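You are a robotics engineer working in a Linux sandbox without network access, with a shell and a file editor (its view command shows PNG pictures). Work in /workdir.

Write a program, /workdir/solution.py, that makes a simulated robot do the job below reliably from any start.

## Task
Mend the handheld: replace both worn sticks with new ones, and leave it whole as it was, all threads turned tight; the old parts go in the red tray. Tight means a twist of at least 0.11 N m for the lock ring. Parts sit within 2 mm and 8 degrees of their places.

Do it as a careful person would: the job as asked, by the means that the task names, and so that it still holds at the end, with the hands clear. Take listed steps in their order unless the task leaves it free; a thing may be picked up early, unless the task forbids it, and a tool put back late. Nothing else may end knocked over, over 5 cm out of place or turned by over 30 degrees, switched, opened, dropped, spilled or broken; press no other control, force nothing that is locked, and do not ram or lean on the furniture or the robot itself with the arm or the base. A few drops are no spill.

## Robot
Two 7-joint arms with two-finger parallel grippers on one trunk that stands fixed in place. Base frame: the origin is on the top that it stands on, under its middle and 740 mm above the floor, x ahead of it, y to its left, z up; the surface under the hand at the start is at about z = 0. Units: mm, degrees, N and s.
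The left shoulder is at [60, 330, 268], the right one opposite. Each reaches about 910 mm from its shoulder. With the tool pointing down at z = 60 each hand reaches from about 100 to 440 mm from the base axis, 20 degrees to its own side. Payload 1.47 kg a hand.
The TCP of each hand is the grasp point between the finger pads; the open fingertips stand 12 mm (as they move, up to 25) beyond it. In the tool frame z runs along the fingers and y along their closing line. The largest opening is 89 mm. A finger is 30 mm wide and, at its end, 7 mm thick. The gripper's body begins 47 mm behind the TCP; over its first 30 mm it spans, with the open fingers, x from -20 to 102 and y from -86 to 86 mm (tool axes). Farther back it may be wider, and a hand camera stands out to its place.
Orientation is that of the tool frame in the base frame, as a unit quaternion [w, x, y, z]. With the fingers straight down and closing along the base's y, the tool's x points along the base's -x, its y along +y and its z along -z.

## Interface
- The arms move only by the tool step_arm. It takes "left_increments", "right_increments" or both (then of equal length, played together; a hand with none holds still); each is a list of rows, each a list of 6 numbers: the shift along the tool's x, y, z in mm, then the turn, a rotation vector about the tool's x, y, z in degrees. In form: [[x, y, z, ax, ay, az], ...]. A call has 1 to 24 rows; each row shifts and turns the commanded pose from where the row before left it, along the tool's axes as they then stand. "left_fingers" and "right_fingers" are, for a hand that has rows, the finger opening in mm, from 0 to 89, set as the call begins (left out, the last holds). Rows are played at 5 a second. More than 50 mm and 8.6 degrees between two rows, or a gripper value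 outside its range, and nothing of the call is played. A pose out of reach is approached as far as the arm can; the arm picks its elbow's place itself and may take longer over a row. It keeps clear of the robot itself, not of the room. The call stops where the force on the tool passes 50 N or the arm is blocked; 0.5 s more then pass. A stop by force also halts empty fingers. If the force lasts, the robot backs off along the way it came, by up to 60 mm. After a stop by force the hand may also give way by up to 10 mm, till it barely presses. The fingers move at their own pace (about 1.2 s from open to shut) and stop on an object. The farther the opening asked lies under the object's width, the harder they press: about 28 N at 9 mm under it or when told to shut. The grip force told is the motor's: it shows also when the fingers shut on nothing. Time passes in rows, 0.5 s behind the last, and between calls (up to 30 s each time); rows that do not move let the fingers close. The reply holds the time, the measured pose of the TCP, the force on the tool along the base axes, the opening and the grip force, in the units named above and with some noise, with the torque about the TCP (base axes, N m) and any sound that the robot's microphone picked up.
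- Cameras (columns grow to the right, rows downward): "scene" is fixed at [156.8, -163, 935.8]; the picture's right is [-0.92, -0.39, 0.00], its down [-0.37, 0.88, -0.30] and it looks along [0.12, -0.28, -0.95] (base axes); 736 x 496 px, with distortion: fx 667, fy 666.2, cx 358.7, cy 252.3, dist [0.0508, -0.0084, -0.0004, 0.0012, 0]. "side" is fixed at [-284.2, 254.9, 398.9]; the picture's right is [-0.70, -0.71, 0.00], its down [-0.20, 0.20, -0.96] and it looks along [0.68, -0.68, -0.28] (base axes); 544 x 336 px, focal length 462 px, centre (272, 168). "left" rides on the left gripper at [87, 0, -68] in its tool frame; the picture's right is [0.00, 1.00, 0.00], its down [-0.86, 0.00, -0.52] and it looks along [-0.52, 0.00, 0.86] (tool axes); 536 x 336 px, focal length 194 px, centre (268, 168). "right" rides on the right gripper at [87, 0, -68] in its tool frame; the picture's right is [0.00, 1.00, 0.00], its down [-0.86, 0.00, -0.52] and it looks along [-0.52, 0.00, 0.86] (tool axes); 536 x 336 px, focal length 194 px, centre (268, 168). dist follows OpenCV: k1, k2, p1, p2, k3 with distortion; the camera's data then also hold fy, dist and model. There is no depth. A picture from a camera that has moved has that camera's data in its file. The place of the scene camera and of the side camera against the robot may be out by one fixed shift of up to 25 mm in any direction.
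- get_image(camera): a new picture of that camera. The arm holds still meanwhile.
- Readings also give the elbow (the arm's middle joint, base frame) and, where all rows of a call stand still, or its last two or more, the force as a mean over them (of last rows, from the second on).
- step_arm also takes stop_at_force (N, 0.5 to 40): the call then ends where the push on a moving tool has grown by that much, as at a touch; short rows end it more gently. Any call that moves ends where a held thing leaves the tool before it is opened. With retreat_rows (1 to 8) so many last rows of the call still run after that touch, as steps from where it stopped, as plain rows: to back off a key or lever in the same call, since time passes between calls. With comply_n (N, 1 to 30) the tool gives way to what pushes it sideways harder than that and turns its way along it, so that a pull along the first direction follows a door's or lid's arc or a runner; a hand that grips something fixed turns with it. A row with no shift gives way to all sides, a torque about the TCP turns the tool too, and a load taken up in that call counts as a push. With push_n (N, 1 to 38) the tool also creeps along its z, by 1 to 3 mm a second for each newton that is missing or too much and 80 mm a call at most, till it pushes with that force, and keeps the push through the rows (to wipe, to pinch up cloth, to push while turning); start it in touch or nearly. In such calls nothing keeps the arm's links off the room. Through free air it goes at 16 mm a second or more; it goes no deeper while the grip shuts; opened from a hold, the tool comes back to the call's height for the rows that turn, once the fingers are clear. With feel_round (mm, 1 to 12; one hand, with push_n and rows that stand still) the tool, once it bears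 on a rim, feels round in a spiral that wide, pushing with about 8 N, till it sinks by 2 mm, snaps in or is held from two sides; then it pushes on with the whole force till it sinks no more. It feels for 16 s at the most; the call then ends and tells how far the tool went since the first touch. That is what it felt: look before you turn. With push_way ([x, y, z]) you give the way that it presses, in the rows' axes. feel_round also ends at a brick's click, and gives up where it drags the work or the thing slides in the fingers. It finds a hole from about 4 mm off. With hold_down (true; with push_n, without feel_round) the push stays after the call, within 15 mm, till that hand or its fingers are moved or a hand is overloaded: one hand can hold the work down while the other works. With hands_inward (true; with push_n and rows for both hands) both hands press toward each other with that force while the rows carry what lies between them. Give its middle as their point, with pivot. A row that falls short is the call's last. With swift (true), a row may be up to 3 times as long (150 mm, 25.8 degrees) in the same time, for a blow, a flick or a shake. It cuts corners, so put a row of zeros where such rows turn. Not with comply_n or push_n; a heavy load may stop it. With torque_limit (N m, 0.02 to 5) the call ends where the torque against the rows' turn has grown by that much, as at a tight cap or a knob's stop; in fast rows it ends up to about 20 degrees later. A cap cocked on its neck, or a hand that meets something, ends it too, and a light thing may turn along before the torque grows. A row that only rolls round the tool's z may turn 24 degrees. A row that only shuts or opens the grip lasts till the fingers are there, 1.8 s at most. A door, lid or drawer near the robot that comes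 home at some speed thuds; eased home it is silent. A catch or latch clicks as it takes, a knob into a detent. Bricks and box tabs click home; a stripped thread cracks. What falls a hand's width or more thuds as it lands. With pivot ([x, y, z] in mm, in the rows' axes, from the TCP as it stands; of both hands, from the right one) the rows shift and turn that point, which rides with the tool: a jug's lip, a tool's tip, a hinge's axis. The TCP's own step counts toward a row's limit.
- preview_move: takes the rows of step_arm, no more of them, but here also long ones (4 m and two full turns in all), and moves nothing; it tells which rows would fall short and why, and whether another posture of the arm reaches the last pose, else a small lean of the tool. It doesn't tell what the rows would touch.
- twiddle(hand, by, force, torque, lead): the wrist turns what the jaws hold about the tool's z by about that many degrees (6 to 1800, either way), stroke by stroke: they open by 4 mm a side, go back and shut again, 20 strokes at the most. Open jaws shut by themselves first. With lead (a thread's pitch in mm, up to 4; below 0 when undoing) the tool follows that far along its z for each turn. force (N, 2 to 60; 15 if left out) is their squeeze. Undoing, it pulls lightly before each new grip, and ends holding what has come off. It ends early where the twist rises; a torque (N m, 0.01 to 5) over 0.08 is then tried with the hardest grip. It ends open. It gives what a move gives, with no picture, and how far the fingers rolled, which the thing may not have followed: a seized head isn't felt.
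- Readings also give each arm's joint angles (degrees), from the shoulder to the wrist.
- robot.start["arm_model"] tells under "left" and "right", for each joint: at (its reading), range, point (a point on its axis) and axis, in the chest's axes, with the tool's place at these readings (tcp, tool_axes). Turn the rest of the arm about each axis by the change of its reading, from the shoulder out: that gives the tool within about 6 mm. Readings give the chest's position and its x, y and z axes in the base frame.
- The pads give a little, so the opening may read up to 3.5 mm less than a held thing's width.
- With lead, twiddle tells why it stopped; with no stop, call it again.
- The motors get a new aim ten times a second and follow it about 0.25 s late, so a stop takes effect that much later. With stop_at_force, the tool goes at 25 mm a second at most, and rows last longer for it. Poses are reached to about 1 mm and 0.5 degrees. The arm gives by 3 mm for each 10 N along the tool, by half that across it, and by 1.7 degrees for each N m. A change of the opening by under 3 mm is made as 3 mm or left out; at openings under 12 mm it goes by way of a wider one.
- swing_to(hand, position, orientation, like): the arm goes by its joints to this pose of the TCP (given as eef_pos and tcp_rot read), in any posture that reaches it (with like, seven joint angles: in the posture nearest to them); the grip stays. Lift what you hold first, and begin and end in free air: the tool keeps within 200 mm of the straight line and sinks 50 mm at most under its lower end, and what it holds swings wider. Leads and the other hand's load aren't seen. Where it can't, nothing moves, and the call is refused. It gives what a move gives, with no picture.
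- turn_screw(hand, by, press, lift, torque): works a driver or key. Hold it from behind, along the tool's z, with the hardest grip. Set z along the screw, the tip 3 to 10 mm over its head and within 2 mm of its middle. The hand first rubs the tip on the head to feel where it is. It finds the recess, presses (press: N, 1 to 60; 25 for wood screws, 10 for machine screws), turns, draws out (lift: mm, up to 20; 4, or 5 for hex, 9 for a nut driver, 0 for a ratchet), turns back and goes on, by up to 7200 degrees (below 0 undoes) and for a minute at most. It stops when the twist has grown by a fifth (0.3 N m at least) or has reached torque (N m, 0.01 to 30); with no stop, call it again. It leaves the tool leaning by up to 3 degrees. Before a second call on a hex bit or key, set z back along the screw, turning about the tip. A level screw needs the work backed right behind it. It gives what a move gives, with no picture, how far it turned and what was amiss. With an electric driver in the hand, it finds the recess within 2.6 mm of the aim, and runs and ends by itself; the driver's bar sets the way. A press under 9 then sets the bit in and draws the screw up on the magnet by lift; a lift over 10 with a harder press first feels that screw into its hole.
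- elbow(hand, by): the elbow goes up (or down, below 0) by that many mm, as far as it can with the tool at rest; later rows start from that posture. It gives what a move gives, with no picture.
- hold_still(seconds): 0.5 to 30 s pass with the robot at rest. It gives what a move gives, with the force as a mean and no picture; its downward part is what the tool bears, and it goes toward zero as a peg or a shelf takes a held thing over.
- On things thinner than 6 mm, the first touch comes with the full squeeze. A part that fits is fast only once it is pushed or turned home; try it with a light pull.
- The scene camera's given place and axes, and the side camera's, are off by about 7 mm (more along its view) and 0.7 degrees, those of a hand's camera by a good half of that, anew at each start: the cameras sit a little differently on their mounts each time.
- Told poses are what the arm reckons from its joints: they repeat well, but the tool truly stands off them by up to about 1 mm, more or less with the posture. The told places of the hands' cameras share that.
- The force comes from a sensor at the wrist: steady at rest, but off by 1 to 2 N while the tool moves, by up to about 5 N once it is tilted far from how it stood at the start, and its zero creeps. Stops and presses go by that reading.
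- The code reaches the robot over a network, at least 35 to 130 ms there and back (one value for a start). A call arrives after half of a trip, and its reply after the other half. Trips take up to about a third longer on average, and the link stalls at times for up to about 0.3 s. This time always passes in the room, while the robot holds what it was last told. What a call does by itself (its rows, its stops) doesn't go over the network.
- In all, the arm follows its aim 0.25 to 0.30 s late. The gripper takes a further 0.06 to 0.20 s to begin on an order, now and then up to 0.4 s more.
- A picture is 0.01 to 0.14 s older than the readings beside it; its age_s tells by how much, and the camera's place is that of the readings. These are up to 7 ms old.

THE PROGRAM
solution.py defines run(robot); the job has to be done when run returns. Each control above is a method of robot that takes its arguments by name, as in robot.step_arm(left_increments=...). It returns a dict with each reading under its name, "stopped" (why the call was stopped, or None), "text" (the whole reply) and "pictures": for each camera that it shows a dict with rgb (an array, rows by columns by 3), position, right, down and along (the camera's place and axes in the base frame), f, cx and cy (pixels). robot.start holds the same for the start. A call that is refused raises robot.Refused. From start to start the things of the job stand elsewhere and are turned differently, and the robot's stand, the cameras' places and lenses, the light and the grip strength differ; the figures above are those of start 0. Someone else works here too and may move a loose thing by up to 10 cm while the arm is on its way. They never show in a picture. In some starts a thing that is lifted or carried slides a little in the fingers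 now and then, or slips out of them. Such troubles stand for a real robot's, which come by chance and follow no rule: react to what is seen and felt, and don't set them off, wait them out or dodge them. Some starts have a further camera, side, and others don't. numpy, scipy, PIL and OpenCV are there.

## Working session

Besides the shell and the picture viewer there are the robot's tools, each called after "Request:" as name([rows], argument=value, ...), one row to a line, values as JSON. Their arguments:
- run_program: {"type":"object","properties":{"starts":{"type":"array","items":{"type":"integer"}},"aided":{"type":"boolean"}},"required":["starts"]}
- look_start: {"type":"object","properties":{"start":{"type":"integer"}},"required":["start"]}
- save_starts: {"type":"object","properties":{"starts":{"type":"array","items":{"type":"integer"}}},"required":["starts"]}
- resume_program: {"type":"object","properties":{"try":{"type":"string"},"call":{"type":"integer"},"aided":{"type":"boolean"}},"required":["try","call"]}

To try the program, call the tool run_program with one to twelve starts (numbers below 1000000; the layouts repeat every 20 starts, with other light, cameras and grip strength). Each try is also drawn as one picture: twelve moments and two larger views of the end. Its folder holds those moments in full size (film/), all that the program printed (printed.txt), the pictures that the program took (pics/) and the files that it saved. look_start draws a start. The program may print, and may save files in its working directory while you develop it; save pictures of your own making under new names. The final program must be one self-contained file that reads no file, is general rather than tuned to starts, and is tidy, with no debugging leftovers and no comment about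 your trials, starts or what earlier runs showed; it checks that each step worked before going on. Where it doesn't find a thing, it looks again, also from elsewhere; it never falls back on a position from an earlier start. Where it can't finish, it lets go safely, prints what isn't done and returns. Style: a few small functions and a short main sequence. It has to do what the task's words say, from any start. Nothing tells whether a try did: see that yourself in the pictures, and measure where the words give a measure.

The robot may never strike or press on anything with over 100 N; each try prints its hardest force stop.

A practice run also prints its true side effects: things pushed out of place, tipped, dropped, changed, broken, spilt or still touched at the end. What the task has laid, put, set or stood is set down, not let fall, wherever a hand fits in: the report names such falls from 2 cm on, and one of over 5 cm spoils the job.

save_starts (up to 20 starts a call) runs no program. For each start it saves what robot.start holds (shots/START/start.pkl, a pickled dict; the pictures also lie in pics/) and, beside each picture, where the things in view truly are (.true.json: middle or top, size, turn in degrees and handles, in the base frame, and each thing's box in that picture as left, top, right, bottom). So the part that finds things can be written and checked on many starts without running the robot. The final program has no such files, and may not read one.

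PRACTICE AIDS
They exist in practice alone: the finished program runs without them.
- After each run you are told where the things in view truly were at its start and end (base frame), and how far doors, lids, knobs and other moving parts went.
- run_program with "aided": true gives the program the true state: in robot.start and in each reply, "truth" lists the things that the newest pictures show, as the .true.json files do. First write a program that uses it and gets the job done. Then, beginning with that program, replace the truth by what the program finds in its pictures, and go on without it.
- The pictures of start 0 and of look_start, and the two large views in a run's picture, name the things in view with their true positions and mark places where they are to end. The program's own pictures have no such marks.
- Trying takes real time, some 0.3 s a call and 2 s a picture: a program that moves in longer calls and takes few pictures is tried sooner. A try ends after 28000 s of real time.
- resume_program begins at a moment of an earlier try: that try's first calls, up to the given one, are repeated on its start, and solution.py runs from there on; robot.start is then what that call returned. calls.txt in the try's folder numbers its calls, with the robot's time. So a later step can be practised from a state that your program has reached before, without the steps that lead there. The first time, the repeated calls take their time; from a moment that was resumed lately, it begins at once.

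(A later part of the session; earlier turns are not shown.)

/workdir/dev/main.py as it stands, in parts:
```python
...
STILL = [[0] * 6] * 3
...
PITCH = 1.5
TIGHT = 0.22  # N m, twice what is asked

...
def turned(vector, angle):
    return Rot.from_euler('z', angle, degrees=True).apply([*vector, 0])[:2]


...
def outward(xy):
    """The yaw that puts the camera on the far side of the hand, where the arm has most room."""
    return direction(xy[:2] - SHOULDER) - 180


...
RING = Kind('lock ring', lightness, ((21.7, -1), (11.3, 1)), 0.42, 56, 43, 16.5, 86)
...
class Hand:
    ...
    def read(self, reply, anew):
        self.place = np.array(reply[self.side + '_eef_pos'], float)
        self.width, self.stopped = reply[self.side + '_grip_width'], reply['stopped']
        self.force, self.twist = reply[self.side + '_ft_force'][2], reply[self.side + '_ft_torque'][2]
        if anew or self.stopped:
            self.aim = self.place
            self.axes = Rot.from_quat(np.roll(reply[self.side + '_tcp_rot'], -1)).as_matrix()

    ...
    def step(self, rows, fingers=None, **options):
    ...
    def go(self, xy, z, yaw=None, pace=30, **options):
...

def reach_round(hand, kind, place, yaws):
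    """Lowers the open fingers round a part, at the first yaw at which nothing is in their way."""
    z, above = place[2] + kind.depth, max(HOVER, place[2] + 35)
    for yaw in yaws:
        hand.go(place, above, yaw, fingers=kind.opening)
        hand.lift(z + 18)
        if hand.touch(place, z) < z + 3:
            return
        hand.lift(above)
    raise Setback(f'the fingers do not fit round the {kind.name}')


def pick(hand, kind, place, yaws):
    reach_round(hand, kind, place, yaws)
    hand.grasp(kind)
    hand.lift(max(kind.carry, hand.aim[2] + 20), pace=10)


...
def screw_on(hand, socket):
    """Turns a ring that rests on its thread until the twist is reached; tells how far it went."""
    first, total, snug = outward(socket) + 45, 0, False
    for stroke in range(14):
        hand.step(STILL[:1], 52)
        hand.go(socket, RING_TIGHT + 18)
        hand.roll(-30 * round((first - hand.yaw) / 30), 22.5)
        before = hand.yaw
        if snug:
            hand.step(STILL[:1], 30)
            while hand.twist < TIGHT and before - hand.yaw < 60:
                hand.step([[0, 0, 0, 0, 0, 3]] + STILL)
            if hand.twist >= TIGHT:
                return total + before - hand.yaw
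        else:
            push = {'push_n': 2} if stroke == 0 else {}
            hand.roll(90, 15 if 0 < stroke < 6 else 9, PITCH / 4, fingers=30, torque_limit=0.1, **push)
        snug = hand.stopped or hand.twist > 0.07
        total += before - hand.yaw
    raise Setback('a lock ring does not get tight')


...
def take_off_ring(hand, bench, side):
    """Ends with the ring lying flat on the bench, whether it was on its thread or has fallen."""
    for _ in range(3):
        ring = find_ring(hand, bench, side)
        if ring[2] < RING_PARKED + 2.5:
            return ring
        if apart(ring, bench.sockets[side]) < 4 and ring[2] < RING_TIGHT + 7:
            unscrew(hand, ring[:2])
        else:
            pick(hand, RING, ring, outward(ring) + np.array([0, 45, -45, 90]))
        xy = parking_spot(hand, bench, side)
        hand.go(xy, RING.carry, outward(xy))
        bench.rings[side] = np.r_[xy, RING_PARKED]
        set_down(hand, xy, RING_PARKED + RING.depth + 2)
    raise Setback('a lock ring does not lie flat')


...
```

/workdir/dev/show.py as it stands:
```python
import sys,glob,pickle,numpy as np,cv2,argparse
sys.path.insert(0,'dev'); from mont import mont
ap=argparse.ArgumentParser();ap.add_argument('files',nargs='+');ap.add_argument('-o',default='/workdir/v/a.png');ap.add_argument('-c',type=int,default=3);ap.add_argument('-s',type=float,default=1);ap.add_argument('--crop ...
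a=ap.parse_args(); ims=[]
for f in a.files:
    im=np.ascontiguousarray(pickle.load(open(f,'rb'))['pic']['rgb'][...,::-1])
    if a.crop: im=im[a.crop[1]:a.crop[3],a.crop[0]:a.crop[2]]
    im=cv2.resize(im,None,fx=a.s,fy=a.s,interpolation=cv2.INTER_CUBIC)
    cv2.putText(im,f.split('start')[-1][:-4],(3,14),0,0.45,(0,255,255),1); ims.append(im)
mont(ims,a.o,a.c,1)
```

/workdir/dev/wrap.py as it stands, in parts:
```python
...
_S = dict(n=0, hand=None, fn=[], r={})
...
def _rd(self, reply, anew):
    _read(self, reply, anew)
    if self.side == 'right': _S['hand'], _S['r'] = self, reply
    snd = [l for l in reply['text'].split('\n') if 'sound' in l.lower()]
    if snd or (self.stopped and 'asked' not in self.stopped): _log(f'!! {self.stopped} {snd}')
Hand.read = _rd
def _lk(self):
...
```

```bash
cd /workdir && ls runs/022_start105/ | head -80; for s in 101 105; do echo == $s; grep -E "parking|touch|set_down|survey" runs/022_start$s/printed.txt | cut -c1-200; done
```

```text
001_survey.pkl
002_survey.pkl
003_survey.pkl
004_survey.pkl
005_survey.pkl
006_survey.pkl
007_locate.pkl
008_locate.pkl
009_parking_spot.pkl
010_locate.pkl
011_locate.pkl
012_locate.pkl
013_locate.pkl
014_parking_spot.pkl
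015_locate.pkl
016_locate.pkl
017_find_tray.pkl
018_locate.pkl
019_locate.pkl
020_place_in_tray.pkl
021_bin_worn_stick.pkl
022_find_tray.pkl
023_locate.pkl
024_locate.pkl
025_place_in_tray.pkl
026_bin_worn_stick.pkl
027_locate.pkl
028_locate.pkl
029_fit_new_stick.pkl
030_find_new_stick.pkl
031_locate.pkl
032_locate.pkl
033_locate.pkl
034_locate.pkl
035_locate.pkl
036_locate.pkl
037_fit_new_stick.pkl
038_find_new_stick.pkl
039_locate.pkl
040_locate.pkl
041_locate.pkl
042_locate.pkl
043_locate.pkl
044_locate.pkl
045_locate.pkl
046_locate.pkl
047_locate.pkl
048_locate.pkl
049_locate.pkl
050_locate.pkl
051_locate.pkl
052_locate.pkl
053_locate.pkl
054_locate.pkl
calls.txt
film
film.png
pics
printed.txt
solution.py
== 101
  27.9 #006 survey  -> ([array([ 242.2, -120.3]), array([ 242.5, -288.5])], np.float64(0.07251650297439483), array([-3.6,  0.4,  1.3, -0.1, -0.1, -0. ])) | p=[ 242.8 -120.5   84.6] yaw=-86 w=56.0 fz=-
  35.7 #008 ..touch  -> 54.8 | p=[ 242.1 -121.2   54.8] yaw=-176 w=56.0 fz=0.4 tq=0.0 | lock[-0.1  0.2 33. ]y-90t0 worn[-2.1  0.2 32. ]y-90t0
  83.9 #009 .parking_spot  -> [220.1 -30.4] | p=[273.2 -80.6  87.1] yaw=-81 w=43.5 fz=-0.2 tq=0.0 | lock[-0.2 -0.4 64. ]y4t0
  89.4 #009 ..touch  -> 29.3 | p=[220.6 -31.5  29.3] yaw=-119 w=43.5 fz=0.4 tq=0.0 | lock[ 0.4 -1.5  6. ]y-34t0
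  91.6 #009 .set_down  -> None | p=[220.7 -30.6  85.5] yaw=-119 w=56.0 fz=0.1 tq=-0.01 | lock[ 0.3 -1.4  6. ]y-34t0
 106.1 #013 ..touch  -> 53.1 | p=[ 244.4 -288.4   53.1] yaw=-212 w=56.0 fz=0.1 tq=0.0 | lock[-2.4 -0.6 33. ]y-90t0 worn[-4.4 -1.6 32. ]y-90t0
 147.2 #014 .parking_spot  -> [278.1 -30.4] | p=[272.6 -79.   87.2] yaw=-81 w=43.5 fz=0.0 tq=0.0 | lock[ 0.4 -2.  65. ]y-42t0
 153.0 #014 ..touch  -> 28.3 | p=[278.4 -29.5  28.3] yaw=-126 w=43.5 fz=0.7 tq=0.0 | lock[-0.4 -1.5  6. ]y-88t0
 155.7 #014 .set_down  -> None | p=[277.6 -29.4  85.1] yaw=-126 w=55.7 fz=-0.1 tq=0.0 | lock[ 0.4 -1.6  6. ]y-88t0
 172.3 #019 ..touch  -> 65.3 | p=[ 240.8 -119.8   65.3] yaw=-96 w=35.7 fz=0.1 tq=0.0 | worn[-1.8 -1.2 32. ]y-90t0
 181.7 #020 ..touch  -> 55.4 | p=[ 392.1 -295.8   55.4] yaw=-139 w=17.7 fz=0.7 tq=0.0 | worn[-2.1 -0.2 22. ]y-133t0
 183.7 #020 .set_down  -> None | p=[ 392.5 -295.5   84.8] yaw=-139 w=35.7 fz=-0.1 tq=-0.02 | worn[-1.5 -0.5 22. ]y-133t0
 195.6 #024 ..touch  -> 64.9 | p=[ 242.9 -288.    64.9] yaw=-132 w=35.7 fz=0.1 tq=0.0 | worn[-1.9 -1.  32. ]y-90t0
 204.5 #025 ..touch  -> 55.5 | p=[ 384.8 -245.2   55.5] yaw=-139 w=18.0 fz=0.4 tq=0.0 | worn[-1.8 -1.8 22. ]y-97t0
 206.5 #025 .set_down  -> None | p=[ 384.  -244.8   84.9] yaw=-139 w=35.1 fz=0.0 tq=0.0 | worn[-1.  -1.2 22. ]y-97t0
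 224.9 #032 ..touch  -> 54.8 | p=[349.9 -31.2  54.8] yaw=-97 w=35.1 fz=0.3 tq=0.0 | new [-0.9 -1.8 22. ]y-91t0
 233.4 #032 .touch  -> 64.4 | p=[ 240.4 -119.1   64.4] yaw=-96 w=17.7 fz=0.4 tq=0.0 | new [-1.4 -1.9 32. ]y-90t0
 257.3 #040 ..touch  -> 53.8 | p=[349.5 -86.2  53.8] yaw=-133 w=36.5 fz=0.1 tq=0.01 | new [-1.5 -0.8 22. ]y-91t0
 266.0 #040 .touch  -> 67.5 | p=[ 242.6 -288.5   67.5] yaw=-132 w=17.7 fz=0.0 tq=0.0 | new [-1.6 -1.5 37. ]y-91t1
 286.8 #046 ..touch  -> 33.3 | p=[221.1 -31.   33.3] yaw=-118 w=56.3 fz=0.9 tq=0.0 | lock[-0.1 -1.   6. ]y-34t0
 292.6 #046 ..touch  -> 33.4 | p=[221.  -31.   33.4] yaw=-73 w=56.3 fz=1.0 tq=0.01 | lock[ 0. -1.  6.]y-34t0
 299.8 #046 ..touch  -> 27.5 | p=[221.3 -31.4  27.5] yaw=-163 w=56.3 fz=0.3 tq=0.01 | lock[-0.3 -0.6  6. ]y-34t0
 309.0 #046 .touch  -> 57.9 | p=[ 241.4 -119.8   57.9] yaw=-86 w=43.2 fz=0.9 tq=-0.01 | new [-2.4 -1.2 32. ]y-90t0 lock[-0.4 -1.2 36. ]y45t0
 399.4 #052 ..touch  -> 26.9 | p=[277.1 -30.3  26.9] yaw=-126 w=56.0 fz=0.3 tq=-0.01 | lock[ 0.9 -0.7  6. ]y-88t0
 408.7 #052 .touch  -> 56.5 | p=[ 242.5 -289.2   56.5] yaw=-122 w=43.5 fz=0.9 tq=-0.02 | new [-1.5  0.2 32. ]y-90t0 lock[ 0.5  0.2 36. ]y-84t0
== 105
  28.2 #006 survey  -> ([array([ 291.7, -171.2]), array([ 291.9, -339.7])], np.float64(0.0669832500957881), array([-0.9,  1.9, -1.3,  0. ,  0.2, -0. ])) | p=[ 291.9 -170.8   84.5] yaw=-101 w=56.2 fz=0
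  36.2 #008 ..touch  -> 54.0 | p=[ 292.9 -171.    54. ] yaw=-191 w=56.2 fz=0.2 tq=0.0 | lock[-0.9  0.  33. ]y-90t0 worn[-2.9  0.  32. ]y-90t0
  76.8 #009 .parking_spot  -> [269.6 -81.5] | p=[ 323.  -131.4   87.4] yaw=-96 w=42.5 fz=-0.1 tq=0.0 | lock[ 0.   0.4 65. ]y-82t0
  82.5 #009 ..touch  -> 28.2 | p=[271.3 -81.5  28.2] yaw=-130 w=42.5 fz=0.4 tq=0.01 | lock[0.7 0.5 6. ]y-116t0
  84.5 #009 .set_down  -> None | p=[270.8 -80.8  86. ] yaw=-130 w=55.4 fz=0.1 tq=-0.01 | lock[ 1.2 -0.2  6. ]y-116t0
  99.5 #013 ..touch  -> 54.4 | p=[ 292.9 -338.    54.4] yaw=-227 w=55.4 fz=0.0 tq=0.01 | lock[ 0.1  0.  33. ]y-90t0 worn[-1.9  0.  32. ]y-90t0
 150.3 #014 .parking_spot  -> [325.6 -67.5] | p=[ 321.3 -130.4   87.4] yaw=-96 w=42.5 fz=-0.2 tq=0.0 | lock[-0.3  0.4 64. ]y40t1
 155.6 #014 ..touch  -> 33.3 | p=[325.7 -66.8  33.3] yaw=-135 w=42.5 fz=-0.6 tq=0.01 | lock[0.3 0.8 9. ]y0t0
 157.9 #014 .set_down  -> None | p=[325.8 -67.   85.4] yaw=-135 w=55.4 fz=-0.3 tq=-0.01 | lock[0.2 1.  6. ]y-1t0
 175.9 #019 ..touch  -> 66.1 | p=[ 290.4 -169.5   66.1] yaw=-110 w=35.6 fz=-0.2 tq=0.02 | worn[-1.4 -0.5 32. ]y-89t0
 185.5 #020 ..touch  -> 56.0 | p=[ 415.  -382.1   56. ] yaw=-154 w=18.0 fz=0.7 tq=0.01 | worn[-1.   0.1 22. ]y-133t0
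 187.6 #020 .set_down  -> None | p=[ 414.7 -381.9   85.6] yaw=-154 w=35.6 fz=0.0 tq=0.0 | worn[-0.7 -0.1 22. ]y-133t0
 201.6 #024 ..touch  -> 64.2 | p=[ 291.4 -337.2   64.2] yaw=-147 w=35.3 fz=-0.1 tq=0.01 | worn[-0.4 -0.8 32. ]y-90t0
 210.5 #025 ..touch  -> 54.1 | p=[ 415.8 -332.2   54.1] yaw=-154 w=17.6 fz=0.6 tq=0.01 | worn[-0.8 -0.8 22. ]y-97t0
 212.8 #025 .set_down  -> None | p=[ 415.1 -332.4   84.5] yaw=-154 w=36.4 fz=-0.1 tq=0.01 | worn[-0.1 -0.6 22. ]y-97t0
 231.0 #032 ..touch  -> 54.3 | p=[394.7 -99.2  54.3] yaw=-103 w=36.4 fz=-0.1 tq=0.01 | new [ 1.3 -0.8 22. ]y-82t0
 239.9 #032 .touch  -> 64.4 | p=[ 289.1 -170.7   64.4] yaw=-110 w=18.0 fz=0.7 tq=0.01 | new [-0.1 -0.3 33. ]y-90t2
 263.9 #040 ..touch  -> 53.8 | p=[ 403.8 -152.7   53.8] yaw=-140 w=35.3 fz=0.1 tq=0.01 | new [-0.8 -1.3 22. ]y-82t0
 272.7 #040 .touch  -> 68.5 | p=[ 291.5 -337.2   68.5] yaw=-147 w=17.6 fz=-0.3 tq=0.02 | new [-0.5 -0.8 37. ]y-90t1
 293.7 #046 ..touch  -> 26.9 | p=[271.1 -80.4  26.9] yaw=-130 w=56.5 fz=-0.1 tq=0.0 | lock[ 0.9 -0.6  6. ]y-116t0
 301.9 #046 .touch  -> 57.2 | p=[ 290.8 -170.8   57.2] yaw=-100 w=42.5 fz=0.3 tq=0.0 | new [-1.8 -0.2 32. ]y-90t0 lock[ 0.2 -0.2 36. ]y-86t0
 391.2 #052 ..touch  -> 32.8 | p=[324.6 -67.   32.8] yaw=-135 w=55.4 fz=-0.2 tq=0.0 | lock[1.4 1.  6. ]y-1t0
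 397.2 #052 ..touch  -> 33.1 | p=[325.6 -66.9  33.1] yaw=-90 w=55.4 fz=1.4 tq=0.0 | lock[0.4 0.9 6. ]y-1t0
 404.7 #052 ..touch  -> 27.2 | p=[325.3 -66.1  27.2] yaw=-180 w=55.4 fz=0.1 tq=0.0 | lock[0.7 0.1 6. ]y-1t0
 412.9 #052 .touch  -> 72.4 | p=[ 292.7 -339.5   72.4] yaw=-137 w=43.9 fz=0.6 tq=0.0 | new [-2.7 -0.5 32. ]y-89t0 lock[ 0.3  0.5 51. ]y42t0
 416.3 #052 .touch  -> 57.4 | p=[ 292.1 -338.6   57.4] yaw=-137 w=43.9 fz=0.5 tq=0.01 | new [-2.1 -0.4 32. ]y-89t0 lock[ 0.9 -0.4 36. ]y41t0
```

```bash
cd /workdir && python dev/show.py runs/022_start105/*parking_spot.pkl runs/022_start101/*parking_spot.pkl -c 2 -s 1.5
```

```text
(no output)
```

View /workdir/v/a.png

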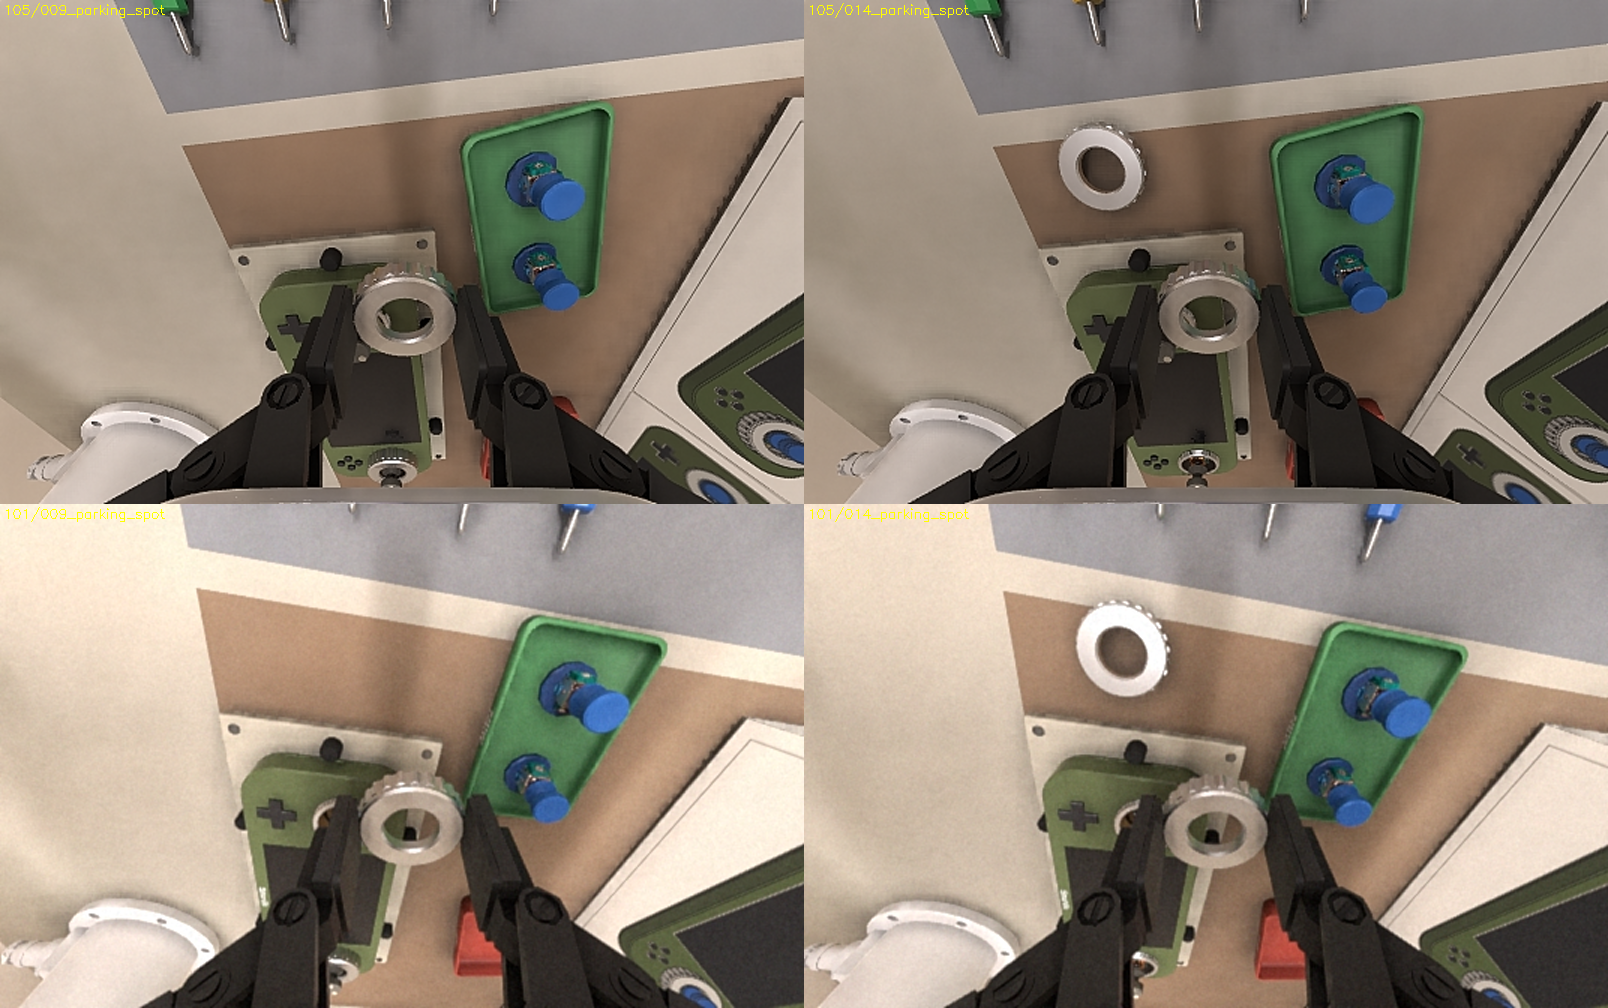

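```bash
cd /workdir && python - <<'E'
s=open('dev/main.py').read()
s=s.replace('''def reach_round(hand, kind, place, yaws):''','''def ring_yaws(xy, other):
    """Yaws for gripping a ring on the bench; those that put a finger on the other ring come last."""
    def crowded(yaw):
        ahead, aside = np.abs(turned(other[:2] - xy[:2], -yaw))
        return np.hypot(max(ahead - 15, 0), max(aside - 37, 0)) < 27
    return sorted(outward(xy) + np.array([0, -25, 25, -50, 50, -75, 90]), key=crowded)


def reach_round(hand, kind, place, yaws):''')
s=s.replace("pick(hand, RING, ring, outward(ring) + np.array([0, 45, -45, 90]))","pick(hand, RING, ring, ring_yaws(ring, bench.rings[1 - side]))")
s=s.replace("hand.go(xy, RING.carry, outward(xy))","hand.go(xy, RING.carry, ring_yaws(xy, bench.rings[1 - side])[0])")
s=s.replace("outward(ring) + np.array([0, 45, -45, 90]))","ring_yaws(ring, bench.rings[1 - side]))")
s=s.replace("hand.step([[0, 0, 0, 0, 0, 3]] + STILL)","hand.step([[0, 0, 0, 0, 0, 1.5]] + STILL)")
s=s.replace("TIGHT = 0.22  # N m, twice what is asked","TIGHT = 0.2  # N m, well over what is asked")
open('dev/main.py','w').write(s)
w=open('dev/wrap.py').read()
w=w.replace("    if self.side == 'right': _S['hand'], _S['r'] = self, reply\n","    if self.side == 'right': _S['hand'], _S['r'] = self, reply\n    if _S['fn'] and _S['fn'][-1] == 'screw_on' and self.width < 48: _S.setdefault('tw', []).append(f\"{self.yaw:.0f}:{self.twist}{'S' if self.stopped else ''}\")\n    elif _S.get('tw') and 'screw_on' not in _S['fn']: print('twists', ' '.join(_S.pop('tw')))\n")
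open('dev/wrap.py','w').write(w)
E
grep -n "ring_yaws" dev/main.py; cat dev/main.py dev/wrap.py > solution.py; python -c "import solution"
```

```text
458:def ring_yaws(xy, other):
586:            pick(hand, RING, ring, ring_yaws(ring, bench.rings[1 - side]))
588:        hand.go(xy, RING.carry, ring_yaws(xy, bench.rings[1 - side])[0])
640:    pick(hand, RING, np.r_[ring[:2], RING_PARKED], ring_yaws(ring, bench.rings[1 - side]))
```

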